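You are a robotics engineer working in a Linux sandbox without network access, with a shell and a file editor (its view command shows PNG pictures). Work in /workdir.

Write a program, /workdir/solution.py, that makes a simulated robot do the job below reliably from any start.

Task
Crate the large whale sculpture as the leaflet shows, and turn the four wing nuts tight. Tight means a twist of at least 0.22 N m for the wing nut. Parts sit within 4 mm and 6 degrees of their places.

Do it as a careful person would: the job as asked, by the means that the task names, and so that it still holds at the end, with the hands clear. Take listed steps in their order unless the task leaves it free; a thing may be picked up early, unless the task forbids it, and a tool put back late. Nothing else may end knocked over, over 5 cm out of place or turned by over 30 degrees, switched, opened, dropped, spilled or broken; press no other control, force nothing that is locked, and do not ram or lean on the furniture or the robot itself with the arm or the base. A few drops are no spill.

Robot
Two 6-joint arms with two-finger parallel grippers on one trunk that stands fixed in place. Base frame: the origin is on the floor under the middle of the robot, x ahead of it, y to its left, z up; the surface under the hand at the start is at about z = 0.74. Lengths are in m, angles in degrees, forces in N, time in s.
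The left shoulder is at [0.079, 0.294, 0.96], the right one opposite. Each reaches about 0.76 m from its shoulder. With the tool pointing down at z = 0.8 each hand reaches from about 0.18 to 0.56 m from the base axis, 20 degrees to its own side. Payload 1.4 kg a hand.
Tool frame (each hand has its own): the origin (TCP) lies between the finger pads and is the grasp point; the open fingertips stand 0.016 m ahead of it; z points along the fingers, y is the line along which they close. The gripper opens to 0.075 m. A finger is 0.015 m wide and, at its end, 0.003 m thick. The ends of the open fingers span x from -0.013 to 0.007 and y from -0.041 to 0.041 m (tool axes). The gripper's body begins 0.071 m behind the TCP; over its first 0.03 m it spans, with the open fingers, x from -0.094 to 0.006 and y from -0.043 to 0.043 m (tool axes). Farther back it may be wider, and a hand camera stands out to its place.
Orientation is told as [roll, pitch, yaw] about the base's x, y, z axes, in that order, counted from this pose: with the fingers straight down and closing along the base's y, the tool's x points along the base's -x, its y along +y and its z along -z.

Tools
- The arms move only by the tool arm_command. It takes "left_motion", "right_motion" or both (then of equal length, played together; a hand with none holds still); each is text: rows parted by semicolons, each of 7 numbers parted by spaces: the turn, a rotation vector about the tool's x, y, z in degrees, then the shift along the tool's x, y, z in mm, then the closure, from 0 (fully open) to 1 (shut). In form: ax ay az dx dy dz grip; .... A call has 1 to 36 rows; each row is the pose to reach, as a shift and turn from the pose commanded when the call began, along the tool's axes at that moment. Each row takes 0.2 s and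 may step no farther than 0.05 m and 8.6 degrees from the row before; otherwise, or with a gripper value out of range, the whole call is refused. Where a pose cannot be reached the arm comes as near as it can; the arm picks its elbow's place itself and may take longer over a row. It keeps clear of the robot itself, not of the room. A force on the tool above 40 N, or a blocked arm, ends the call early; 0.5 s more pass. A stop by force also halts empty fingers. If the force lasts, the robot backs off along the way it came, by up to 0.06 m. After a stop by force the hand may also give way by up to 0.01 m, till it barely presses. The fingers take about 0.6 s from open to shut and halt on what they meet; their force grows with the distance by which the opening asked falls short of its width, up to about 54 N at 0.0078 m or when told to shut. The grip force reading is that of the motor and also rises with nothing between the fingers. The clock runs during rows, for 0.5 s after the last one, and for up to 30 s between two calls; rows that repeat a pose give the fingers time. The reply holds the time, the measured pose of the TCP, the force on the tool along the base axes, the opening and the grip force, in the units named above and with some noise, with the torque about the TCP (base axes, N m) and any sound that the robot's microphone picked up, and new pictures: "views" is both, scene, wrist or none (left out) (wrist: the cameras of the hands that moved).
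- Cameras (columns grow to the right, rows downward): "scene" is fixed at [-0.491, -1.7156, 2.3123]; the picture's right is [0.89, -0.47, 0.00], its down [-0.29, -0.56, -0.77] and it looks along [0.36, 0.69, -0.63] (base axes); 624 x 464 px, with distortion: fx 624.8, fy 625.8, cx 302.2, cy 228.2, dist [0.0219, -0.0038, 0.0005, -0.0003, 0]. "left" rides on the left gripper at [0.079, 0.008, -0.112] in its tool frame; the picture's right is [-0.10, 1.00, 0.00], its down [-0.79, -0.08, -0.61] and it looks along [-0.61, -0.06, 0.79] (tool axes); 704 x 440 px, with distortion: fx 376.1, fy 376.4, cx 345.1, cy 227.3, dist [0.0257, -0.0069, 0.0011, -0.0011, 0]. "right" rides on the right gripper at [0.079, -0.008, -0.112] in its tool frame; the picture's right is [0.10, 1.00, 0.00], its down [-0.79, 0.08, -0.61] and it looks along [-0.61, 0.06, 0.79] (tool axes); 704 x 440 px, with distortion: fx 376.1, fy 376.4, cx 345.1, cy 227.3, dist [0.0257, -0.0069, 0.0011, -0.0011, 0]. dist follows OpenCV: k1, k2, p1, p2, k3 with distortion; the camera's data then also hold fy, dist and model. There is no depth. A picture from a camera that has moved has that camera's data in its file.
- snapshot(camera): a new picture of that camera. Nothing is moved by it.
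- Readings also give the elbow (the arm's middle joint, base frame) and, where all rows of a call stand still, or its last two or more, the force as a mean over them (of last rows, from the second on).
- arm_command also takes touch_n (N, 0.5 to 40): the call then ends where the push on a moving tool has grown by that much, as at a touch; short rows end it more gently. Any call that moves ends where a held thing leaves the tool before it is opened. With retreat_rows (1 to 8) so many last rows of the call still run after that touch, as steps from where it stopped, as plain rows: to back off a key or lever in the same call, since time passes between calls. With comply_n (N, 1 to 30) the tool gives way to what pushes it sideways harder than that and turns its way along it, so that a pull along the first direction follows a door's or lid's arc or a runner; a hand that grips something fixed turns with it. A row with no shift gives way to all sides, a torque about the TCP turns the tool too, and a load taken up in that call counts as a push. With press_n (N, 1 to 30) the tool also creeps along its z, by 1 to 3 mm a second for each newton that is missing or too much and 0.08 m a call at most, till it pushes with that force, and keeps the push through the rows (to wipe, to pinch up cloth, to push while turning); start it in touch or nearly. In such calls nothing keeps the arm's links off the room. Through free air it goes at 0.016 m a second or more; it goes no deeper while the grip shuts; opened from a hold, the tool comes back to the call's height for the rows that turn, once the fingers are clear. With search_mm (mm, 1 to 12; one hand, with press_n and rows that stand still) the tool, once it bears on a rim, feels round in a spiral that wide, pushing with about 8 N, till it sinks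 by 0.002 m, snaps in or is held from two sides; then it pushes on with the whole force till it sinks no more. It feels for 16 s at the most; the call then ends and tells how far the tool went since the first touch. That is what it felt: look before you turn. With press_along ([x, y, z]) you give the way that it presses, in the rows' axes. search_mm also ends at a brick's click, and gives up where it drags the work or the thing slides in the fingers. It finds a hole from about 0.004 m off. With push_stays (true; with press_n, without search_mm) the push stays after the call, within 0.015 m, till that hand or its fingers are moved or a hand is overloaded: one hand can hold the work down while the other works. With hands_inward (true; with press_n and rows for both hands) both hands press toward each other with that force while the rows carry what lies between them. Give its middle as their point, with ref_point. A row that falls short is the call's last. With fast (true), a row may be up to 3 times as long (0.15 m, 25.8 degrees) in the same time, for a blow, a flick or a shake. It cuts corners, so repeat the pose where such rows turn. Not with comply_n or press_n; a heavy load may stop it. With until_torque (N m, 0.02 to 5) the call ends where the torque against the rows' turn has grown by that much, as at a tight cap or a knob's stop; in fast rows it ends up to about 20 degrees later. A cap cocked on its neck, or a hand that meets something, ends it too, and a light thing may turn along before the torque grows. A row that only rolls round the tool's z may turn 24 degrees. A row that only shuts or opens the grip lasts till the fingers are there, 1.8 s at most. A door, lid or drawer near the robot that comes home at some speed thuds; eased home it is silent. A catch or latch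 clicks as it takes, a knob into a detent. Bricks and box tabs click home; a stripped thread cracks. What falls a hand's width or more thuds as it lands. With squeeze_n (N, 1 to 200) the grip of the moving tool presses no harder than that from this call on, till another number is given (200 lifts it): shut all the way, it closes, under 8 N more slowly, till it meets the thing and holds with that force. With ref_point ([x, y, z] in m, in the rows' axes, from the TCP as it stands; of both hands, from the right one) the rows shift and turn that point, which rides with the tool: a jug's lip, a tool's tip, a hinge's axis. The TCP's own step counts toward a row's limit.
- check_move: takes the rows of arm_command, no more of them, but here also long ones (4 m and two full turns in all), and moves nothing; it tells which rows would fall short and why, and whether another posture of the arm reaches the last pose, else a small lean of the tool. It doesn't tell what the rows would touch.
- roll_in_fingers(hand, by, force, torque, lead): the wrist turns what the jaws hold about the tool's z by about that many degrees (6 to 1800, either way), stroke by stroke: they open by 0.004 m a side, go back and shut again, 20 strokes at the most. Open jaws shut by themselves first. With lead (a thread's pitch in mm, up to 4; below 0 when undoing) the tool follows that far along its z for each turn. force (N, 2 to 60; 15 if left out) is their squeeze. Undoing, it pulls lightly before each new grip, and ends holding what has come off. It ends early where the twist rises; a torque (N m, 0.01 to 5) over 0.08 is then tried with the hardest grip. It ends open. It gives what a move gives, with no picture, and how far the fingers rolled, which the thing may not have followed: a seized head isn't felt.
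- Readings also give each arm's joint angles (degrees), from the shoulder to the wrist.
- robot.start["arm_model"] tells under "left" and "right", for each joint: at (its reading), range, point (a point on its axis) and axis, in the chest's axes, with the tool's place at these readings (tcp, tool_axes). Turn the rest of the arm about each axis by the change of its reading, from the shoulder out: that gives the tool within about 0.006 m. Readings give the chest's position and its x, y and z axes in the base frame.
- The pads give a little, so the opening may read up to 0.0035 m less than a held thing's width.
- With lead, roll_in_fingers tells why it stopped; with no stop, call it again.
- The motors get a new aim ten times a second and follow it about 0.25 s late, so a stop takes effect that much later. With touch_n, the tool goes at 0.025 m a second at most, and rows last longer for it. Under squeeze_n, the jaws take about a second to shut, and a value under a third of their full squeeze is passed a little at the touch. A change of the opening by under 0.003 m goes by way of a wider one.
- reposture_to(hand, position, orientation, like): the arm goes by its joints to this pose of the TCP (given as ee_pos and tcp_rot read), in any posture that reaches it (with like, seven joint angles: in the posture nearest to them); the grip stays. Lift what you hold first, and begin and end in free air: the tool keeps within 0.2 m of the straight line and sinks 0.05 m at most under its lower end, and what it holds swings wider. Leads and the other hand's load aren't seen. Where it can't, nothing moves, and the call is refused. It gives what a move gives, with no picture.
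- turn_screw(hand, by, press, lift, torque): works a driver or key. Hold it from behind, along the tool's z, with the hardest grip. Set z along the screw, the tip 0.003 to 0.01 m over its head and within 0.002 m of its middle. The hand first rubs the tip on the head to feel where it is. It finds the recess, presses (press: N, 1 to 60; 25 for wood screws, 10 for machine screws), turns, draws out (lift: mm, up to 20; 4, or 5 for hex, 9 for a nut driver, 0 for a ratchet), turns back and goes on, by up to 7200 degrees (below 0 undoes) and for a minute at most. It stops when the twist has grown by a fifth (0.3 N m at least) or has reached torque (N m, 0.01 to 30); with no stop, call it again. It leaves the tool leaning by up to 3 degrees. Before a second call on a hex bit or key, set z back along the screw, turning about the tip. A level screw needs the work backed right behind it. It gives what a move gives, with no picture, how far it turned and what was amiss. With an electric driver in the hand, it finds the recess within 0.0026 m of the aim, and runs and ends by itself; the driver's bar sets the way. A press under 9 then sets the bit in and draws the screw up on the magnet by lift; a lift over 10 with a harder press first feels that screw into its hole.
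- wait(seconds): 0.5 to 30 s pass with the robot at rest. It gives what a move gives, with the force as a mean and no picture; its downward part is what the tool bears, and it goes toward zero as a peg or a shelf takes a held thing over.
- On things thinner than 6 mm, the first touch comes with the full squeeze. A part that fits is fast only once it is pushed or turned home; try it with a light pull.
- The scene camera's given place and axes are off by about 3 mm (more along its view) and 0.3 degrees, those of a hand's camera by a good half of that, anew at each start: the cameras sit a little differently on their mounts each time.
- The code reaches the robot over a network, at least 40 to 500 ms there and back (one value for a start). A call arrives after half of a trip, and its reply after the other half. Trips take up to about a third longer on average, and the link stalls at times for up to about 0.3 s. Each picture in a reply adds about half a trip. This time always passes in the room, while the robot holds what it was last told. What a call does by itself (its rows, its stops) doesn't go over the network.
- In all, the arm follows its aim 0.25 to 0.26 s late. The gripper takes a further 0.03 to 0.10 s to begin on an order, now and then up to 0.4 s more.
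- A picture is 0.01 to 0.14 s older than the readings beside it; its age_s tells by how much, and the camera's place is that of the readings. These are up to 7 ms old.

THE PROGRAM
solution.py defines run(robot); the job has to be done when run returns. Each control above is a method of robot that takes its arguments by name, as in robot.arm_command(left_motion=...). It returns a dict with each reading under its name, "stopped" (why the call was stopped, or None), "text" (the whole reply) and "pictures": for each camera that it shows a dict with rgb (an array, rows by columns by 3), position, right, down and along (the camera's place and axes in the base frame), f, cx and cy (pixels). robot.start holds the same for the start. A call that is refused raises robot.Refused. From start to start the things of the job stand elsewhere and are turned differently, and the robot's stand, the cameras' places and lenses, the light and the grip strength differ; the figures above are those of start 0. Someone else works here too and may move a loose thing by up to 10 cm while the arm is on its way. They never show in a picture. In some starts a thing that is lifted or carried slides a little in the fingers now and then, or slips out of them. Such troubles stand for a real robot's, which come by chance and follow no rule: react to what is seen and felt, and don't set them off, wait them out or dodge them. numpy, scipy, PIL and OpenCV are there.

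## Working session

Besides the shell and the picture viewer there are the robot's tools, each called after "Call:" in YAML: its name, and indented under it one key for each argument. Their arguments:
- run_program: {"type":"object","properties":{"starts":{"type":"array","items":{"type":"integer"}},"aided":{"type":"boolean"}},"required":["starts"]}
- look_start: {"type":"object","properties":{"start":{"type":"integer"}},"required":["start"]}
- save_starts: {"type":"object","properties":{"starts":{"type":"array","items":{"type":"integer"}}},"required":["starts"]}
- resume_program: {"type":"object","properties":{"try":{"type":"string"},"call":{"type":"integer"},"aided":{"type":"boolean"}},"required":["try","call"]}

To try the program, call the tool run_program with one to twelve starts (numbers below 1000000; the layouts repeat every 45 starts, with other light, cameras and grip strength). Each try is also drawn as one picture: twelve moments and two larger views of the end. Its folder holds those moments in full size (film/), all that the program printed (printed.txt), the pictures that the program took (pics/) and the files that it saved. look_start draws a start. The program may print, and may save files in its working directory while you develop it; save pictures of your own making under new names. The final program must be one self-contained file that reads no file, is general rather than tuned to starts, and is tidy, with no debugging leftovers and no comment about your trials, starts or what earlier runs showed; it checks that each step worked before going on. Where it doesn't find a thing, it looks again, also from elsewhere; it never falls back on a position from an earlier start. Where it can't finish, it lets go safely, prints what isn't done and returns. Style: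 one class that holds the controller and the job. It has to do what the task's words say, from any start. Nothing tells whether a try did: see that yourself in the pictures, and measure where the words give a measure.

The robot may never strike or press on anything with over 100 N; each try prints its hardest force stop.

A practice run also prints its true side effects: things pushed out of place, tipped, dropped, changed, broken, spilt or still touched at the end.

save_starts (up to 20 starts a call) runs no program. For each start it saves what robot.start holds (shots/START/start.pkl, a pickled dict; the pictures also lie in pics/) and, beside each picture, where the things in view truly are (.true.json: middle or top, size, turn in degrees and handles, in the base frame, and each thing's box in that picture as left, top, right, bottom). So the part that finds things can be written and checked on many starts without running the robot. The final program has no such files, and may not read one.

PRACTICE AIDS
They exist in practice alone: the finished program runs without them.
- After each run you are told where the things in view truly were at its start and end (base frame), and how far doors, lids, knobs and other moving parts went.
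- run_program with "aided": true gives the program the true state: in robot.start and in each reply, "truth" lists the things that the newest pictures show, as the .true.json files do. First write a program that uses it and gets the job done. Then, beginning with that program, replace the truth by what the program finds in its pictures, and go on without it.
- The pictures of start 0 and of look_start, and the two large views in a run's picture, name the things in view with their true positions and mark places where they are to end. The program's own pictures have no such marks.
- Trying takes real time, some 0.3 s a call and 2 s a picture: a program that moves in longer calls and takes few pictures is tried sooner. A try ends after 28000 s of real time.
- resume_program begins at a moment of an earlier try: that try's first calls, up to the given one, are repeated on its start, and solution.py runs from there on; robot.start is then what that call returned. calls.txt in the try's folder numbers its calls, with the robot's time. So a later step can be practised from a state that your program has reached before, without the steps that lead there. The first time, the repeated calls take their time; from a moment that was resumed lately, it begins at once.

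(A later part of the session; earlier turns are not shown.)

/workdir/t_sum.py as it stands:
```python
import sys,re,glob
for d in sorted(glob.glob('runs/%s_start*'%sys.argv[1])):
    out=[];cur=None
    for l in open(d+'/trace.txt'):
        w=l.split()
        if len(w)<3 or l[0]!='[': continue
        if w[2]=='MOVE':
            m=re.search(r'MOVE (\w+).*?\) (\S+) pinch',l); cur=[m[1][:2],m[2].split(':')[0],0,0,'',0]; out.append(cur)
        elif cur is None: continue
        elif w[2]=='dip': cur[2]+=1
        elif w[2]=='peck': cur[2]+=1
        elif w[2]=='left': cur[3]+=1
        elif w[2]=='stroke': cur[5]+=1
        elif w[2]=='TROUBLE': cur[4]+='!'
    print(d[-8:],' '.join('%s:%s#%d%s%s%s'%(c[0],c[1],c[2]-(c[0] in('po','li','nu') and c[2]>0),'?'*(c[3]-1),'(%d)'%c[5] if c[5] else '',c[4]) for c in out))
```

Call:
run_program:
  starts: [114,115,116,117,118,119,120,121,122,123,124,125]
  aided: true

```text
start 114: the program ran to its end; ended at 1878 s after 950 calls; force stops 0; side effects: none; picture: runs/040_start114/film.png
truly, at the start (base frame, m): foam cradle middle [0.618, -0.241, 0.758], turned 95.0 degrees; foam cradle middle [0.308, -0.293, 0.758], turned -158.0 degrees; large whale sculpture middle [0.66, 0.132, 0.761], turned 176.0 degrees; corner post middle [0.669, -0.51, 0.787], turned -70.0 degrees; corner post middle [0.383, -0.357, 0.787], turned -4.0 degrees; corner post middle [0.568, -0.355, 0.787], turned -68.0 degrees; corner post middle [0.655, -0.156, 0.787], turned -9.0 degrees; long slat middle [0.412, 0.134, 0.768], turned 0.0 degrees; long slat middle [0.412, 0.1, 0.768], turned 0.0 degrees; long slat middle [0.412, 0.066, 0.768], turned 0.0 degrees; long slat middle [0.412, 0.032, 0.768], turned 0.0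 degrees; short slat middle [0.424, 0.338, 0.768], turned -21.0 degrees; short slat middle [0.412, 0.306, 0.768], turned -21.0 degrees; short slat middle [0.4, 0.275, 0.768], turned -21.0 degrees; short slat middle [0.388, 0.243, 0.768], turned -21.0 degrees; crate lid middle [0.439, -0.581, 0.756], turned -4.0 degrees
truly, at the end (base frame, m): foam cradle middle [0.458, -0.141, 0.779], turned 180.0 degrees; large whale sculpture middle [0.458, -0.163, 0.801], turned -90.0 degrees; corner post middle [0.521, -0.045, 0.808], turned 180.0 degrees; corner post middle [0.521, -0.281, 0.808], turned 90.0 degrees; corner post middle [0.395, -0.044, 0.808], turned -90.0 degrees; corner post middle [0.394, -0.28, 0.808], turned 0.0 degrees; long slat middle [0.394, -0.163, 0.833], turned 90.0 degrees; long slat middle [0.521, -0.163, 0.833], turned 90.0 degrees; long slat middle [0.521, -0.163, 0.788], turned 90.0 degrees; long slat middle [0.395, -0.163, 0.788], turned 90.0 degrees; short slat middle [0.457, -0.281, 0.833], turned 180.0 degrees; short slat middle [0.458, -0.28, 0.788], turned 180.0 degrees; short slat middle [0.457, -0.045, 0.788], turned 0.0 degrees; short slat middle [0.457, -0.045, 0.833], turned 0.0 degrees; crate lid middle [0.46, -0.162, 0.872], turned 90.0 degrees; wing nut middle [0.522, -0.045, 0.875], turned 148.0 degrees
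whale: the whale is not where it was
wing nuts: a nut has come off its rod
wing nuts: a nut has come off its rod
The whale is crated and the four wing nuts are tight.
[950 1878] end cpu 176 wall 3880

start 115: the program ran to its end; ended at 1764 s after 832 calls; force stops 0; side effects: none; picture: runs/040_start115/film.png
truly, at the start (base frame, m): foam cradle middle [0.712, -0.355, 0.758], turned -158.0 degrees; foam cradle middle [0.705, -0.105, 0.758], turned 108.0 degrees; large whale sculpture middle [0.679, 0.228, 0.761], turned -142.0 degrees; corner post middle [0.336, -0.464, 0.787], turned 42.0 degrees; corner post middle [0.438, -0.339, 0.787], turned -122.0 degrees; corner post middle [0.639, -0.059, 0.787], turned 84.0 degrees; corner post middle [0.712, -0.279, 0.787], turned -82.0 degrees; long slat middle [0.444, 0.138, 0.768], turned 0.0 degrees; long slat middle [0.444, 0.104, 0.768], turned 0.0 degrees; long slat middle [0.444, 0.07, 0.768], turned 0.0 degrees; long slat middle [0.444, 0.036, 0.768], turned 0.0 degrees; short slat middle [0.419, 0.317, 0.768], turned -2.0 degrees; short slat middle [0.418, 0.283, 0.768], turned -2.0 degrees; short slat middle [0.416, 0.249, 0.768], turned -2.0 degrees; short slat middle [0.415, 0.215, 0.768], turned -2.0 degrees; crate lid middle [0.612, -0.547, 0.756], turned 42.0 degrees
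truly, at the end (base frame, m): foam cradle middle [0.508, -0.227, 0.779], turned 180.0 degrees; foam cradle middle [0.509, -0.14, 0.779], turned 180.0 degrees; large whale sculpture middle [0.508, -0.162, 0.801], turned -91.0 degrees; corner post middle [0.571, -0.281, 0.808], turned 90.0 degrees; corner post middle [0.571, -0.045, 0.808], turned 180.0 degrees; corner post middle [0.445, -0.28, 0.808], turned 0.0 degrees; corner post middle [0.446, -0.044, 0.808], turned -90.0 degrees; long slat middle [0.571, -0.163, 0.833], turned 90.0 degrees; long slat middle [0.445, -0.163, 0.833], turned 90.0 degrees; long slat middle [0.571, -0.163, 0.788], turned 90.0 degrees; long slat middle [0.445, -0.162, 0.788], turned 90.0 degrees; short slat middle [0.507, -0.28, 0.788], turned 180.0 degrees; short slat middle [0.507, -0.28, 0.833], turned 180.0 degrees; short slat middle [0.509, -0.045, 0.833], turned 0.0 degrees; short slat middle [0.508, -0.045, 0.788], turned 0.0 degrees; crate lid middle [0.507, -0.163, 0.872], turned 90.0 degrees
whale: the whale has slipped out of the fingers
wing nuts: a nut has come off its rod
Giving up: no hand can bring a nut to its place
Not done: wing nuts
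[832 1764] end cpu 193 wall 3079

start 116: the program ran to its end; ended at 1722 s after 827 calls; force stops 0; side effects: none; picture: runs/040_start116/film.png
truly, at the start (base frame, m): foam cradle middle [0.63, 0.004, 0.758], turned 10.0 degrees; foam cradle middle [0.673, -0.176, 0.758], turned 40.0 degrees; large whale sculpture middle [0.608, 0.239, 0.761], turned -81.0 degrees; corner post middle [0.272, -0.213, 0.787], turned -81.0 degrees; corner post middle [0.263, -0.264, 0.787], turned 99.0 degrees; corner post middle [0.451, -0.33, 0.787], turned -58.0 degrees; corner post middle [0.581, -0.072, 0.787], turned 160.0 degrees; long slat middle [0.385, 0.176, 0.768], turned 2.0 degrees; long slat middle [0.386, 0.142, 0.768], turned 2.0 degrees; long slat middle [0.387, 0.108, 0.768], turned 2.0 degrees; long slat middle [0.388, 0.074, 0.768], turned 2.0 degrees; short slat middle [0.416, 0.353, 0.768], turned 16.0 degrees; short slat middle [0.425, 0.321, 0.768], turned 16.0 degrees; short slat middle [0.434, 0.288, 0.768], turned 16.0 degrees; short slat middle [0.443, 0.255, 0.768], turned 16.0 degrees; crate lid middle [0.51, -0.525, 0.756], turned 137.0 degrees
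truly, at the end (base frame, m): foam cradle middle [0.459, -0.09, 0.779], turned 0.0 degrees; foam cradle middle [0.459, -0.176, 0.779], turned 0.0 degrees; large whale sculpture middle [0.459, -0.112, 0.801], turned -90.0 degrees; corner post middle [0.397, 0.007, 0.808], turned -90.0 degrees; corner post middle [0.523, 0.005, 0.808], turned 180.0 degrees; corner post middle [0.395, -0.229, 0.808], turned 0.0 degrees; corner post middle [0.521, -0.23, 0.808], turned 90.0 degrees; long slat middle [0.396, -0.112, 0.833], turned -90.0 degrees; long slat middle [0.522, -0.112, 0.788], turned 90.0 degrees; long slat middle [0.522, -0.112, 0.833], turned 90.0 degrees; long slat middle [0.396, -0.112, 0.788], turned 90.0 degrees; short slat middle [0.46, 0.006, 0.833], turned 0.0 degrees; short slat middle [0.459, -0.23, 0.788], turned 180.0 degrees; short slat middle [0.46, 0.006, 0.788], turned 0.0 degrees; short slat middle [0.458, -0.229, 0.833], turned 180.0 degrees; crate lid middle [0.459, -0.111, 0.872], turned 90.0 degrees
upper slats: there is no clear way for the right arm
upper slats: there is no clear way for the right arm
wing nuts: the nut is not where it was
The whale is crated and the four wing nuts are tight.
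[827 1722] end cpu 187 wall 3552

start 117: the program ran to its end; ended at 608 s after 292 calls; force stops 0; side effects: none; picture: runs/040_start117/film.png
truly, at the start (base frame, m): foam cradle middle [0.676, 0.036, 0.758], turned 39.0 degrees; foam cradle middle [0.754, -0.412, 0.758], turned -112.0 degrees; large whale sculpture middle [0.636, 0.278, 0.761], turned 173.0 degrees; corner post middle [0.552, -0.356, 0.787], turned 61.0 degrees; corner post middle [0.426, -0.292, 0.787], turned -30.0 degrees; corner post middle [0.378, -0.227, 0.787], turned -106.0 degrees; corner post middle [0.646, -0.173, 0.787], turned -171.0 degrees; long slat middle [0.442, 0.167, 0.768], turned 2.0 degrees; long slat middle [0.443, 0.133, 0.768], turned 2.0 degrees; long slat middle [0.444, 0.099, 0.768], turned 2.0 degrees; long slat middle [0.445, 0.065, 0.768], turned 2.0 degrees; short slat middle [0.418, 0.376, 0.768], turned 27.0 degrees; short slat middle [0.433, 0.346, 0.768], turned 27.0 degrees; short slat middle [0.449, 0.316, 0.768], turned 27.0 degrees; short slat middle [0.465, 0.286, 0.768], turned 27.0 degrees; crate lid middle [0.494, -0.538, 0.756], turned -89.0 degrees
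truly, at the end (base frame, m): foam cradle middle [0.508, -0.091, 0.779], turned 0.0 degrees; foam cradle middle [0.508, -0.177, 0.779], turned 0.0 degrees; large whale sculpture middle [0.579, 0.293, 0.761], turned -75.0 degrees; corner post middle [0.552, -0.356, 0.787], turned 61.0 degrees; corner post middle [0.426, -0.292, 0.787], turned -30.0 degrees; corner post middle [0.378, -0.227, 0.787], turned -106.0 degrees; corner post middle [0.646, -0.173, 0.787], turned -171.0 degrees; long slat middle [0.441, 0.167, 0.768], turned 2.0 degrees; long slat middle [0.443, 0.133, 0.768], turned 2.0 degrees; long slat middle [0.444, 0.099, 0.768], turned 2.0 degrees; long slat middle [0.445, 0.065, 0.768], turned 2.0 degrees; short slat middle [0.418, 0.376, 0.768], turned 27.0 degrees; short slat middle [0.433, 0.346, 0.768], turned 27.0 degrees; short slat middle [0.449, 0.316, 0.768], turned 27.0 degrees; short slat middle [0.465, 0.286, 0.768], turned 27.0 degrees; crate lid middle [0.494, -0.538, 0.756], turned -89.0 degrees
whale: the whale is not where it was
whale: the whale is not where it was
Giving up: the whale could not be put right
Not done: whale, posts, lower slats, upper slats, lid, wing nuts
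[292 608] end cpu 67 wall 863

start 118: the program ran to its end; ended at 1702 s after 792 calls; force stops 0; side effects: none; picture: runs/040_start118/film.png
truly, at the start (base frame, m): foam cradle middle [0.594, 0.025, 0.758], turned 49.0 degrees; foam cradle middle [0.588, -0.214, 0.758], turned -72.0 degrees; large whale sculpture middle [0.607, 0.236, 0.761], turned -72.0 degrees; corner post middle [0.49, -0.294, 0.787], turned -165.0 degrees; corner post middle [0.43, -0.338, 0.787], turned -168.0 degrees; corner post middle [0.294, -0.338, 0.787], turned 50.0 degrees; corner post middle [0.651, -0.362, 0.787], turned -77.0 degrees; long slat middle [0.384, 0.175, 0.768], turned 7.0 degrees; long slat middle [0.388, 0.142, 0.768], turned 7.0 degrees; long slat middle [0.392, 0.108, 0.768], turned 7.0 degrees; long slat middle [0.397, 0.074, 0.768], turned 7.0 degrees; short slat middle [0.367, 0.387, 0.768], turned 13.0 degrees; short slat middle [0.375, 0.354, 0.768], turned 13.0 degrees; short slat middle [0.383, 0.321, 0.768], turned 13.0 degrees; short slat middle [0.391, 0.288, 0.768], turned 13.0 degrees; crate lid middle [0.478, -0.542, 0.756], turned -16.0 degrees
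truly, at the end (base frame, m): foam cradle middle [0.459, -0.09, 0.779], turned 0.0 degrees; foam cradle middle [0.459, -0.177, 0.779], turned 0.0 degrees; large whale sculpture middle [0.459, -0.114, 0.801], turned -90.0 degrees; corner post middle [0.523, 0.005, 0.808], turned 179.0 degrees; corner post middle [0.395, -0.23, 0.808], turned 0.0 degrees; corner post middle [0.521, -0.231, 0.808], turned 89.0 degrees; corner post middle [0.396, 0.006, 0.808], turned -91.0 degrees; long slat middle [0.396, -0.112, 0.833], turned -90.0 degrees; long slat middle [0.522, -0.114, 0.833], turned 89.0 degrees; long slat middle [0.522, -0.114, 0.788], turned 89.0 degrees; long slat middle [0.395, -0.113, 0.788], turned 90.0 degrees; short slat middle [0.459, 0.005, 0.788], turned -1.0 degrees; short slat middle [0.459, -0.231, 0.833], turned 180.0 degrees; short slat middle [0.459, 0.005, 0.833], turned -1.0 degrees; short slat middle [0.457, -0.23, 0.788], turned 180.0 degrees; crate lid middle [0.459, -0.112, 0.872], turned -91.0 degrees
The whale is crated and the four wing nuts are tight.
[792 1702] end cpu 149 wall 3473

start 119: the program ran to its end; ended at 1762 s after 789 calls; force stops 0; side effects: none; picture: runs/040_start119/film.png
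truly, at the start (base frame, m): foam cradle middle [0.567, 0.051, 0.758], turned -12.0 degrees; foam cradle middle [0.394, -0.352, 0.758], turned 25.0 degrees; large whale sculpture middle [0.666, 0.185, 0.761], turned -118.0 degrees; corner post middle [0.562, -0.382, 0.787], turned -159.0 degrees; corner post middle [0.628, -0.309, 0.787], turned 37.0 degrees; corner post middle [0.613, -0.379, 0.787], turned -92.0 degrees; corner post middle [0.323, -0.3, 0.787], turned 7.0 degrees; long slat middle [0.411, 0.142, 0.768], turned 0.0 degrees; long slat middle [0.411, 0.108, 0.768], turned 0.0 degrees; long slat middle [0.411, 0.074, 0.768], turned 0.0 degrees; long slat middle [0.411, 0.04, 0.768], turned 0.0 degrees; short slat middle [0.384, 0.331, 0.768], turned 11.0 degrees; short slat middle [0.39, 0.298, 0.768], turned 11.0 degrees; short slat middle [0.396, 0.264, 0.768], turned 11.0 degrees; short slat middle [0.403, 0.231, 0.768], turned 11.0 degrees; crate lid middle [0.55, -0.6, 0.756], turned 162.0 degrees
truly, at the end (base frame, m): foam cradle middle [0.459, -0.14, 0.779], turned 0.0 degrees; large whale sculpture middle [0.458, -0.161, 0.801], turned -89.0 degrees; corner post middle [0.397, -0.043, 0.808], turned -90.0 degrees; corner post middle [0.523, -0.045, 0.808], turned 180.0 degrees; corner post middle [0.395, -0.28, 0.808], turned 0.0 degrees; corner post middle [0.521, -0.28, 0.808], turned 90.0 degrees; long slat middle [0.396, -0.161, 0.833], turned 90.0 degrees; long slat middle [0.522, -0.163, 0.833], turned 90.0 degrees; long slat middle [0.522, -0.163, 0.788], turned 90.0 degrees; long slat middle [0.396, -0.161, 0.788], turned -90.0 degrees; short slat middle [0.459, -0.044, 0.833], turned -1.0 degrees; short slat middle [0.459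, -0.044, 0.788], turned -1.0 degrees; short slat middle [0.458, -0.28, 0.833], turned -180.0 degrees; short slat middle [0.458, -0.28, 0.788], turned 0.0 degrees; crate lid middle [0.46, -0.163, 0.872], turned 89.0 degrees; wing nut middle [0.396, -0.044, 0.875], turned -79.0 degrees
upper slats: there is no clear way for the right arm
upper slats: there is no clear way for the right arm
The whale is crated and the four wing nuts are tight.
[789 1762] end cpu 156 wall 3386

start 120: the program ran to its end; ended at 1857 s after 899 calls; force stops 0; side effects: none; picture: runs/040_start120/film.png
truly, at the start (base frame, m): foam cradle middle [0.692, 0.119, 0.758], turned 140.0 degrees; foam cradle middle [0.681, 0.031, 0.758], turned -75.0 degrees; large whale sculpture middle [0.695, 0.271, 0.761], turned -9.0 degrees; corner post middle [0.636, -0.107, 0.787], turned 108.0 degrees; corner post middle [0.577, -0.281, 0.787], turned 102.0 degrees; corner post middle [0.436, -0.27, 0.787], turned 121.0 degrees; corner post middle [0.683, -0.244, 0.787], turned 21.0 degrees; long slat middle [0.451, 0.231, 0.768], turned -8.0 degrees; long slat middle [0.446, 0.198, 0.768], turned -8.0 degrees; long slat middle [0.441, 0.164, 0.768], turned -8.0 degrees; long slat middle [0.437, 0.13, 0.768], turned -8.0 degrees; short slat middle [0.421, 0.427, 0.768], turned -7.0 degrees; short slat middle [0.416, 0.394, 0.768], turned -7.0 degrees; short slat middle [0.412, 0.36, 0.768], turned -7.0 degrees; short slat middle [0.408, 0.326, 0.768], turned -7.0 degrees; crate lid middle [0.654, -0.477, 0.756], turned -140.0 degrees
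truly, at the end (base frame, m): foam cradle middle [0.509, -0.04, 0.779], turned 180.0 degrees; foam cradle middle [0.508, -0.127, 0.779], turned 0.0 degrees; large whale sculpture middle [0.509, -0.063, 0.801], turned -90.0 degrees; corner post middle [0.571, -0.182, 0.808], turned 90.0 degrees; corner post middle [0.573, 0.054, 0.808], turned -180.0 degrees; corner post middle [0.447, 0.055, 0.808], turned -90.0 degrees; corner post middle [0.445, -0.181, 0.808], turned 0.0 degrees; long slat middle [0.446, -0.063, 0.788], turned -91.0 degrees; long slat middle [0.447, -0.063, 0.833], turned -90.0 degrees; long slat middle [0.572, -0.064, 0.833], turned 89.0 degrees; long slat middle [0.572, -0.064, 0.788], turned 89.0 degrees; short slat middle [0.508, -0.181, 0.833], turned -1.0 degrees; short slat middle [0.508, -0.181, 0.788], turned 179.0 degrees; short slat middle [0.51, 0.055, 0.788], turned -1.0 degrees; short slat middle [0.51, 0.055, 0.833], turned -1.0 degrees; crate lid middle [0.509, -0.062, 0.872], turned -91.0 degrees
whale: the whale is not where it was
whale: the whale is not where it was
whale: the whale is not where it was
whale: the whale is not where it was
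wing nuts: a nut is not yet down and tight
wing nuts: a nut has come off its rod
wing nuts: the hand was stopped beside a nut
wing nuts: a nut has come off its rod
Giving up: no hand can bring a nut to its place
Not done: wing nuts
[899 1857] end cpu 172 wall 3775

start 121: the program ran to its end; ended at 1718 s after 856 calls; force stops 0; side effects: none; picture: runs/040_start121/film.png
truly, at the start (base frame, m): foam cradle middle [0.679, 0.0, 0.758], turned 57.0 degrees; foam cradle middle [0.666, -0.436, 0.758], turned 48.0 degrees; large whale sculpture middle [0.655, 0.172, 0.761], turned -111.0 degrees; corner post middle [0.503, -0.392, 0.787], turned -24.0 degrees; corner post middle [0.329, -0.391, 0.787], turned -132.0 degrees; corner post middle [0.661, -0.299, 0.787], turned -101.0 degrees; corner post middle [0.374, -0.333, 0.787], turned 138.0 degrees; long slat middle [0.413, 0.13, 0.768], turned 6.0 degrees; long slat middle [0.416, 0.096, 0.768], turned 6.0 degrees; long slat middle [0.42, 0.062, 0.768], turned 6.0 degrees; long slat middle [0.424, 0.029, 0.768], turned 6.0 degrees; short slat middle [0.435, 0.34, 0.768], turned 17.0 degrees; short slat middle [0.445, 0.307, 0.768], turned 17.0 degrees; short slat middle [0.455, 0.275, 0.768], turned 17.0 degrees; short slat middle [0.465, 0.242, 0.768], turned 17.0 degrees; crate lid middle [0.555, -0.597, 0.756], turned 165.0 degrees
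truly, at the end (base frame, m): foam cradle middle [0.508, -0.226, 0.779], turned 0.0 degrees; foam cradle middle [0.508, -0.139, 0.779], turned 0.0 degrees; large whale sculpture middle [0.508, -0.163, 0.801], turned -90.0 degrees; corner post middle [0.445, -0.28, 0.808], turned 0.0 degrees; corner post middle [0.572, -0.044, 0.808], turned -180.0 degrees; corner post middle [0.446, -0.043, 0.808], turned -90.0 degrees; corner post middle [0.571, -0.28, 0.808], turned 90.0 degrees; long slat middle [0.571, -0.163, 0.788], turned 90.0 degrees; long slat middle [0.571, -0.163, 0.833], turned 90.0 degrees; long slat middle [0.445, -0.161, 0.833], turned 90.0 degrees; long slat middle [0.445, -0.161, 0.788], turned 90.0 degrees; short slat middle [0.509, -0.044, 0.788], turned -1.0 degrees; short slat middle [0.508, -0.044, 0.833], turned -1.0 degrees; short slat middle [0.507, -0.28, 0.833], turned 0.0 degrees; short slat middle [0.507, -0.28, 0.788], turned 0.0 degrees; crate lid middle [0.509, -0.162, 0.872], turned -90.0 degrees
The whale is crated and the four wing nuts are tight.
[856 1718] end cpu 157 wall 3551

start 122: the program ran to its end; ended at 1679 s after 820 calls; force stops 0; side effects: none; picture: runs/040_start122/film.png
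truly, at the start (base frame, m): foam cradle middle [0.588, -0.08, 0.758], turned 104.0 degrees; foam cradle middle [0.659, -0.086, 0.758], turned -131.0 degrees; large whale sculpture middle [0.656, 0.224, 0.761], turned -145.0 degrees; corner post middle [0.32, -0.269, 0.787], turned 153.0 degrees; corner post middle [0.648, -0.275, 0.787], turned -107.0 degrees; corner post middle [0.472, -0.314, 0.787], turned 116.0 degrees; corner post middle [0.631, -0.219, 0.787], turned -136.0 degrees; long slat middle [0.424, 0.172, 0.768], turned 1.0 degrees; long slat middle [0.424, 0.138, 0.768], turned 1.0 degrees; long slat middle [0.424, 0.104, 0.768], turned 1.0 degrees; long slat middle [0.425, 0.07, 0.768], turned 1.0 degrees; short slat middle [0.452, 0.36, 0.768], turned -11.0 degrees; short slat middle [0.446, 0.327, 0.768], turned -11.0 degrees; short slat middle [0.439, 0.294, 0.768], turned -11.0 degrees; short slat middle [0.432, 0.26, 0.768], turned -11.0 degrees; crate lid middle [0.495, -0.553, 0.756], turned -21.0 degrees
truly, at the end (base frame, m): foam cradle middle [0.459, -0.091, 0.779], turned 180.0 degrees; large whale sculpture middle [0.459, -0.113, 0.801], turned -90.0 degrees; corner post middle [0.522, 0.005, 0.808], turned 180.0 degrees; corner post middle [0.397, 0.005, 0.808], turned -90.0 degrees; corner post middle [0.521, -0.232, 0.808], turned 90.0 degrees; corner post middle [0.395, -0.231, 0.808], turned 0.0 degrees; long slat middle [0.396, -0.112, 0.833], turned -90.0 degrees; long slat middle [0.396, -0.113, 0.788], turned -90.0 degrees; long slat middle [0.522, -0.113, 0.788], turned 90.0 degrees; long slat middle [0.522, -0.113, 0.833], turned 90.0 degrees; short slat middle [0.458, -0.231, 0.833], turned 180.0 degrees; short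 slat middle [0.459, 0.005, 0.833], turned 0.0 degrees; short slat middle [0.459, -0.231, 0.788], turned 180.0 degrees; short slat middle [0.46, 0.005, 0.788], turned 0.0 degrees; crate lid middle [0.459, -0.113, 0.872], turned -90.0 degrees; wing nut middle [0.396, 0.005, 0.875], turned 167.0 degrees
The whale is crated and the four wing nuts are tight.
[820 1678] end cpu 150 wall 3330

start 123: the program ran to its end; ended at 1703 s after 809 calls; force stops 0; side effects: none; picture: runs/040_start123/film.png
truly, at the start (base frame, m): foam cradle middle [0.557, 0.002, 0.758], turned 25.0 degrees; foam cradle middle [0.513, -0.189, 0.758], turned -89.0 degrees; large whale sculpture middle [0.554, 0.175, 0.761], turned -68.0 degrees; corner post middle [0.542, -0.333, 0.787], turned 150.0 degrees; corner post middle [0.373, -0.439, 0.787], turned -86.0 degrees; corner post middle [0.208, -0.263, 0.787], turned 178.0 degrees; corner post middle [0.507, -0.076, 0.787], turned -86.0 degrees; long slat middle [0.3, 0.126, 0.768], turned -1.0 degrees; long slat middle [0.299, 0.092, 0.768], turned -1.0 degrees; long slat middle [0.299, 0.058, 0.768], turned -1.0 degrees; long slat middle [0.298, 0.024, 0.768], turned -1.0 degrees; short slat middle [0.285, 0.316, 0.768], turned 0.0 degrees; short slat middle [0.285, 0.282, 0.768], turned 0.0 degrees; short slat middle [0.285, 0.248, 0.768], turned 0.0 degrees; short slat middle [0.285, 0.214, 0.768], turned 0.0 degrees; crate lid middle [0.448, -0.576, 0.756], turned 5.0 degrees
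truly, at the end (base frame, m): foam cradle middle [0.359, -0.14, 0.779], turned 0.0 degrees; foam cradle middle [0.358, -0.227, 0.779], turned 180.0 degrees; large whale sculpture middle [0.359, -0.162, 0.802], turned -91.0 degrees; corner post middle [0.295, -0.28, 0.808], turned 0.0 degrees; corner post middle [0.421, -0.281, 0.808], turned 90.0 degrees; corner post middle [0.422, -0.045, 0.808], turned 180.0 degrees; corner post middle [0.296, -0.044, 0.808], turned -90.0 degrees; long slat middle [0.421, -0.162, 0.833], turned -90.0 degrees; long slat middle [0.421, -0.163, 0.788], turned -90.0 degrees; long slat middle [0.295, -0.161, 0.788], turned 90.0 degrees; long slat middle [0.295, -0.161, 0.833], turned 90.0 degrees; short slat middle [0.358, -0.045, 0.788], turned 0.0 degrees; short slat middle [0.358, -0.045, 0.833], turned 0.0 degrees; short slat middle [0.357, -0.28, 0.833], turned 179.0 degrees; short slat middle [0.357, -0.28, 0.788], turned 179.0 degrees; crate lid middle [0.358, -0.162, 0.872], turned 89.0 degrees
lid: the lid is not where it was
wing nuts: a nut has come off its rod
wing nuts: a nut has come off its rod
Giving up: no hand can bring a nut to its place
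Not done: wing nuts
[809 1703] end cpu 178 wall 3248

start 124: the program ran to its end; ended at 2180 s after 1108 calls; force stops 0; side effects: none; picture: runs/040_start124/film.png
truly, at the start (base frame, m): foam cradle middle [0.722, -0.195, 0.758], turned 149.0 degrees; foam cradle middle [0.699, -0.091, 0.758], turned 24.0 degrees; large whale sculpture middle [0.69, 0.318, 0.761], turned 163.0 degrees; corner post middle [0.407, -0.182, 0.787], turned -136.0 degrees; corner post middle [0.631, -0.254, 0.787], turned 95.0 degrees; corner post middle [0.719, 0.055, 0.787], turned 162.0 degrees; corner post middle [0.763, -0.115, 0.787], turned -151.0 degrees; long slat middle [0.469, 0.289, 0.768], turned -2.0 degrees; long slat middle [0.467, 0.255, 0.768], turned -2.0 degrees; long slat middle [0.466, 0.221, 0.768], turned -2.0 degrees; long slat middle [0.465, 0.187, 0.768], turned -2.0 degrees; short slat middle [0.518, 0.494, 0.768], turned -17.0 degrees; short slat middle [0.508, 0.461, 0.768], turned -17.0 degrees; short slat middle [0.498, 0.429, 0.768], turned -17.0 degrees; short slat middle [0.488, 0.396, 0.768], turned -17.0 degrees; crate lid middle [0.496, -0.438, 0.756], turned -147.0 degrees
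truly, at the end (base frame, m): foam cradle middle [0.558, -0.078, 0.779], turned 180.0 degrees; foam cradle middle [0.558, 0.009, 0.779], turned 180.0 degrees; large whale sculpture middle [0.558, -0.014, 0.801], turned -90.0 degrees; corner post middle [0.495, -0.131, 0.808], turned 0.0 degrees; corner post middle [0.621, -0.131, 0.808], turned 90.0 degrees; corner post middle [0.621, 0.105, 0.808], turned 180.0 degrees; corner post middle [0.495, 0.105, 0.808], turned -90.0 degrees; long slat middle [0.495, -0.014, 0.833], turned -90.0 degrees; long slat middle [0.622, -0.014, 0.833], turned -90.0 degrees; long slat middle [0.621, -0.014, 0.788], turned -90.0 degrees; long slat middle [0.495, -0.013, 0.788], turned -90.0 degrees; short slat middle [0.559, 0.104, 0.833], turned 0.0 degrees; short slat middle [0.557, -0.131, 0.833], turned 0.0 degrees; short slat middle [0.559, 0.104, 0.788], turned 0.0 degrees; short slat middle [0.558, -0.131, 0.788], turned 0.0 degrees; crate lid middle [0.559, -0.014, 0.872], turned 90.0 degrees
lid: the lid is not where it was
lid: the lid does not go into its place
lid: the lid does not go into its place
wing nuts: the hand was stopped beside a nut
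wing nuts: the hand was stopped beside a nut
The whale is crated and the four wing nuts are tight.
[1108 2180] end cpu 186 wall 4953

start 125: the program ran to its end; ended at 2452 s after 970 calls; force stops 0; side effects: none; picture: runs/040_start125/film.png
truly, at the start (base frame, m): foam cradle middle [0.641, -0.117, 0.758], turned 119.0 degrees; foam cradle middle [0.686, -0.219, 0.758], turned 172.0 degrees; large whale sculpture middle [0.654, 0.168, 0.761], turned 136.0 degrees; corner post middle [0.646, -0.309, 0.787], turned -80.0 degrees; corner post middle [0.34, -0.443, 0.787], turned 128.0 degrees; corner post middle [0.681, -0.378, 0.787], turned 31.0 degrees; corner post middle [0.507, -0.371, 0.787], turned -52.0 degrees; long slat middle [0.426, 0.143, 0.768], turned -2.0 degrees; long slat middle [0.425, 0.109, 0.768], turned -2.0 degrees; long slat middle [0.424, 0.075, 0.768], turned -2.0 degrees; long slat middle [0.423, 0.041, 0.768], turned -2.0 degrees; short slat middle [0.457, 0.331, 0.768], turned 0.0 degrees; short slat middle [0.457, 0.297, 0.768], turned 0.0 degrees; short slat middle [0.457, 0.263, 0.768], turned 0.0 degrees; short slat middle [0.457, 0.229, 0.768], turned 0.0 degrees; crate lid middle [0.541, -0.619, 0.756], turned 1.0 degrees
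truly, at the end (base frame, m): foam cradle middle [0.509, -0.14, 0.779], turned 180.0 degrees; foam cradle middle [0.508, -0.227, 0.779], turned 180.0 degrees; large whale sculpture middle [0.509, -0.164, 0.801], turned -91.0 degrees; corner post middle [0.447, -0.044, 0.808], turned -90.0 degrees; corner post middle [0.571, -0.282, 0.808], turned 90.0 degrees; corner post middle [0.573, -0.045, 0.808], turned 179.0 degrees; corner post middle [0.445, -0.28, 0.808], turned -1.0 degrees; long slat middle [0.572, -0.163, 0.788], turned 89.0 degrees; long slat middle [0.572, -0.164, 0.833], turned 90.0 degrees; long slat middle [0.446, -0.162, 0.833], turned 89.0 degrees; long slat middle [0.446, -0.163, 0.788], turned -91.0 degrees; short slat middle [0.509, -0.281, 0.833], turned 180.0 degrees; short slat middle [0.508, -0.281, 0.788], turned 179.0 degrees; short slat middle [0.511, -0.045, 0.833], turned -1.0 degrees; short slat middle [0.51, -0.045, 0.788], turned -1.0 degrees; crate lid middle [0.508, -0.162, 0.872], turned 90.0 degrees
whale: there is no clear way for the left arm
whale: the whale is not where it was
whale: the whale is not where it was
wing nuts: a nut has come off its rod
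wing nuts: a nut has come off its rod
wing nuts: the hand was stopped beside a nut
wing nuts: a nut has come off its rod
wing nuts: a nut has come off its rod
wing nuts: the nut is not where it was
wing nuts: something near the nut has moved
Giving up: a nut cannot be found
Not done: wing nuts
[970 2452] end cpu 398 wall 4823
```

```bash
cd /workdir; python t_sum.py 040; cat tw.sh tr.sh; awk '{print $1,$3}' tmp/drop.txt | sort | uniq -c
```

```text
start114 cr:r6/6#1 cr:r15s15/0#1 wh:l36*#0! wh:l30*#0 wh:r36/36#0 po:r18/18#1 po:r36/36#1 po:r36/36#1 po:r54*#0 po:l48/48#1 lo:r18/18#1 lo:r12/12#1 sh:l24/24#1 sh:l12><92,50/30#1 lo:r24/24#1 lo:r30/30#1 sh:l24/24#1 sh:l18><86,39/42#2? li:r6/6#1 nu:r42/42#2! nu:r24/24#2 nu:r12/12#1! nu:r6/6#1 nu:r0/0#1 nu:l12/12#5
start115 cr:r48/48#2 po:r60s12*#0 cr:r51s15R*#0 cr:r6/6#1 wh:l42R*#0! wh:l32*#0 wh:l55/55#0 po:r24/24#1 po:r42/42#1 po:r36/36#1 po:r54s12/54#1 lo:r12/12#1 lo:r48/48v78L#1 sh:l36/36v19#1 sh:l12><92,50/30#1 lo:r30/30#2 lo:r48/48v34L#1 sh:l36/36#2 sh:l12><92,39/42#2 li:r42/42#1 nu:r24/24#3 nu:r0/0#1 nu:l18/18#1 nu:r48s15/48#1!!
start116 cr:r48/48#1 cr:l38s28/30#1 wh:l32/32#0 po:l42/42#1 po:r30s12/30#4 po:l42/42#1 po:r42/42#1 lo:r24/24#1 lo:r6/6#1 sh:l24/24#1 sh:l12><88,53/30#1 lo:r30/30#1 lo:l30/30#1 sh:l18/18#1 sh:r54/54v31#0! sh:r54/54v31#0! sh:l54><41,86/0#1 li:r12/12#1 nu:r12/12#0! nu:r12/12#1 nu:r0/0#1 nu:l12/12#1 nu:l48s30/48#2
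start117 cr:l54R*#0 cr:r6/6#1 cr:r54s12R*#0 cr:r12/12#1 wh:l24*#0 wh:l48/48#0! wh:l48/48#0! wh:l6*#0 wh:l6*#0 wh:l6*#0 wh:l6*#0 wh:l6*#0 wh:l6*#0 wh:l6*#0 wh:l6*#0 wh:l6*#0
start118 cr:r36/36#1 cr:r42s12/42#1 wh:l48/48#0 po:r18/18#1 po:r42/42#1 po:r18/18#1 po:r36/36#1 lo:r18/18#1 lo:r6/6#1 sh:l30/30#1 sh:l12><83,56/30#1 lo:r24/24#3 lo:l30/30#1 sh:l18/18#1? sh:l18><57,63/42#1 li:r6/6#1 nu:r6/6#1 nu:r42/42#1 nu:r0/0#1 nu:l12/12#3
start119 cr:r0/0#1 cr:r39s15/36#1 wh:l23*#0 wh:l48/48#0? po:r42/42#1 po:r12/12#1 po:r42/42#1 po:r36/36#1 lo:r18/18#1 lo:r6/6#1 sh:l30/30#2 sh:r54/54v56#1 lo:r24/24#1 lo:r30/30#1 sh:l24/24#1 sh:r60/60v16#0! sh:r60/60v31#0! sh:l18><57,63/42#2 li:r13s12/6#1 nu:r6/6#2 nu:r24/24#1 nu:r0/0#1 nu:l12/12#2
start120 cr:l39s15/36#1 cr:l55s15/54#1 wh:l42/42#0! wh:l54/54#0! wh:l42/42#0! wh:l54/54#0! wh:l37R*#0 wh:r18/18#0 po:r42/42#2 po:r72/72#2 po:r42/42#1 po:r36/36#3 lo:l18/18#1 lo:r54/54v56#1 sh:l30/30#1 sh:l12><92,50/30#2 lo:r54/54#1 lo:l30/30#1 sh:l18/18#1 sh:l60/60v34L#1 li:r42/42#1 nu:r24/24#4!! nu:r24/24#1! nu:r42/42#1 nu:r6/6#2! nu:r0/0#1!
start121 cr:r44s15/42#3 cr:r53s28/54#1 wh:l23*#0 wh:l49/49#0 po:r24/24#1 po:r42/42#5 po:r18/18#1 po:r36/36#1 lo:r6/6#1 lo:r42/42v78L#1 sh:l36/36v19#2 sh:r60/60v56#1 lo:r12/12#1 lo:r42/42v34L#1 sh:l36/36#1 sh:r60/60v31#1 li:r22s12*#0 li:r12/12#1 nu:r48/48#2 nu:r36/36#5 nu:r6/6#1 nu:r6/6#1
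start122 cr:r48/48#2 cr:r15s15/0#1 wh:l36*#0 wh:l26/26#0 po:r48/48#1 po:r18/18#1 po:r42/42#1 po:r36s12/36#1 lo:r18/18#1 lo:l24/24#1 sh:l30/30#2 sh:l12><92,50/30#1 lo:r54/54#1 lo:l30/30#1 sh:l18/18#1 sh:l54><52,80/6#1 li:r5/6#1 nu:r24/24#1 nu:r36/36#1 nu:l6/6#1 nu:r18/18#1
start123 cr:r12/12#1 cr:r30/30#1 wh:l30/30#0 nu:r14s43R*#0 po:r18/18#1 po:r18/18#1 po:l42/42#1 po:l39s15/36#1 lo:r0/0#1 lo:r12/12#1 sh:l6/6v38#1 sh:r18/18v56#1 lo:r0/0#1 lo:r0/0#1 sh:l6/6#1 sh:l30><75,55/24#2 li:r0/0#0! li:r48/48#1 nu:r0/0#1 nu:l48s15/48#1! nu:r0/0#1 nu:r12/12#1 nu:r2><43,81/18#1!!
start124 cr:r44s15/42#1 cr:r50s15R*#0 cr:l24/24#1 wh:l54s12*#0 wh:r36/36#0 po:r42/42#1 po:r18/18#1 po:l54/54#1 po:r66/66#1 lo:l24/24#1 lo:l0><78,65/66v78L#1 sh:l24/24#2 sh:l60/60v56#2 lo:l30/30#1 lo:l0><78,65/66v34L#1 sh:l24/24#1 sh:l60/60v16#1 li:r36/36#0! li:r54/54#24! li:r36/36#24! li:r6*#0 li:r36/36#3 nu:l36/36#1 nu:r42/42#1!! nu:l6/6#1 nu:r24/24#1
start125 cr:r36/36#1 cr:r25s28/12#1 wh:l54s12*#0! wh:l54*#0! wh:l12*#0 wh:l49/49#0! wh:l30*#0 wh:l49/49#0 po:r24/24#1 po:r36/36#1 po:r30/30#1 po:r67s15/66#1 lo:r6/6#1 lo:r48/48v38#1 sh:l36/36v19#1 sh:l12><92,50/30#1 lo:r48/48#1 lo:r18/18#1 sh:l36/36#1 sh:l54><52,80/6#1 li:r36/36#1 nu:r42/42#1! nu:l42/42#1! nu:r42/42#1!! nu:r0/0#1! nu:r0/0#1 nu:r7s15/84#1 nu:l30s30R*#0! nu:l54/54#0!!
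#!/bin/bash
grep -v "  track\|settle\|search" runs/$1/trace.txt | sed -n '/MOVE nut/,$p' | awk '{ if ($3=="twist") { if ($5==0) printf "\n   %s left %s:", $1,$4; printf " %s", $6; t=1 } else { if (t) printf "\n"; t=0; print substr($0,1,150) } }'
#!/bin/bash
grep -v "track\|detect\|share\|settle" runs/$1/trace.txt | cut -c1-${2:-150} | awk '{ if ($3=="peck") {p++; last=$0} else if ($3=="stroke") {s++; last=$0} else { if(p) print "   pecks:",p,last; if(s) print "   strokes:",s,last; p=0; s=0; print } }'
      3 FAIL cradles
      1 FAIL lower
      1 FAIL posts
      9 FAIL wing
     37 OK cradles
     40 OK lid
      8 OK lower
     39 OK posts
      5 OK upper
     40 OK whale
     31 OK wing
```

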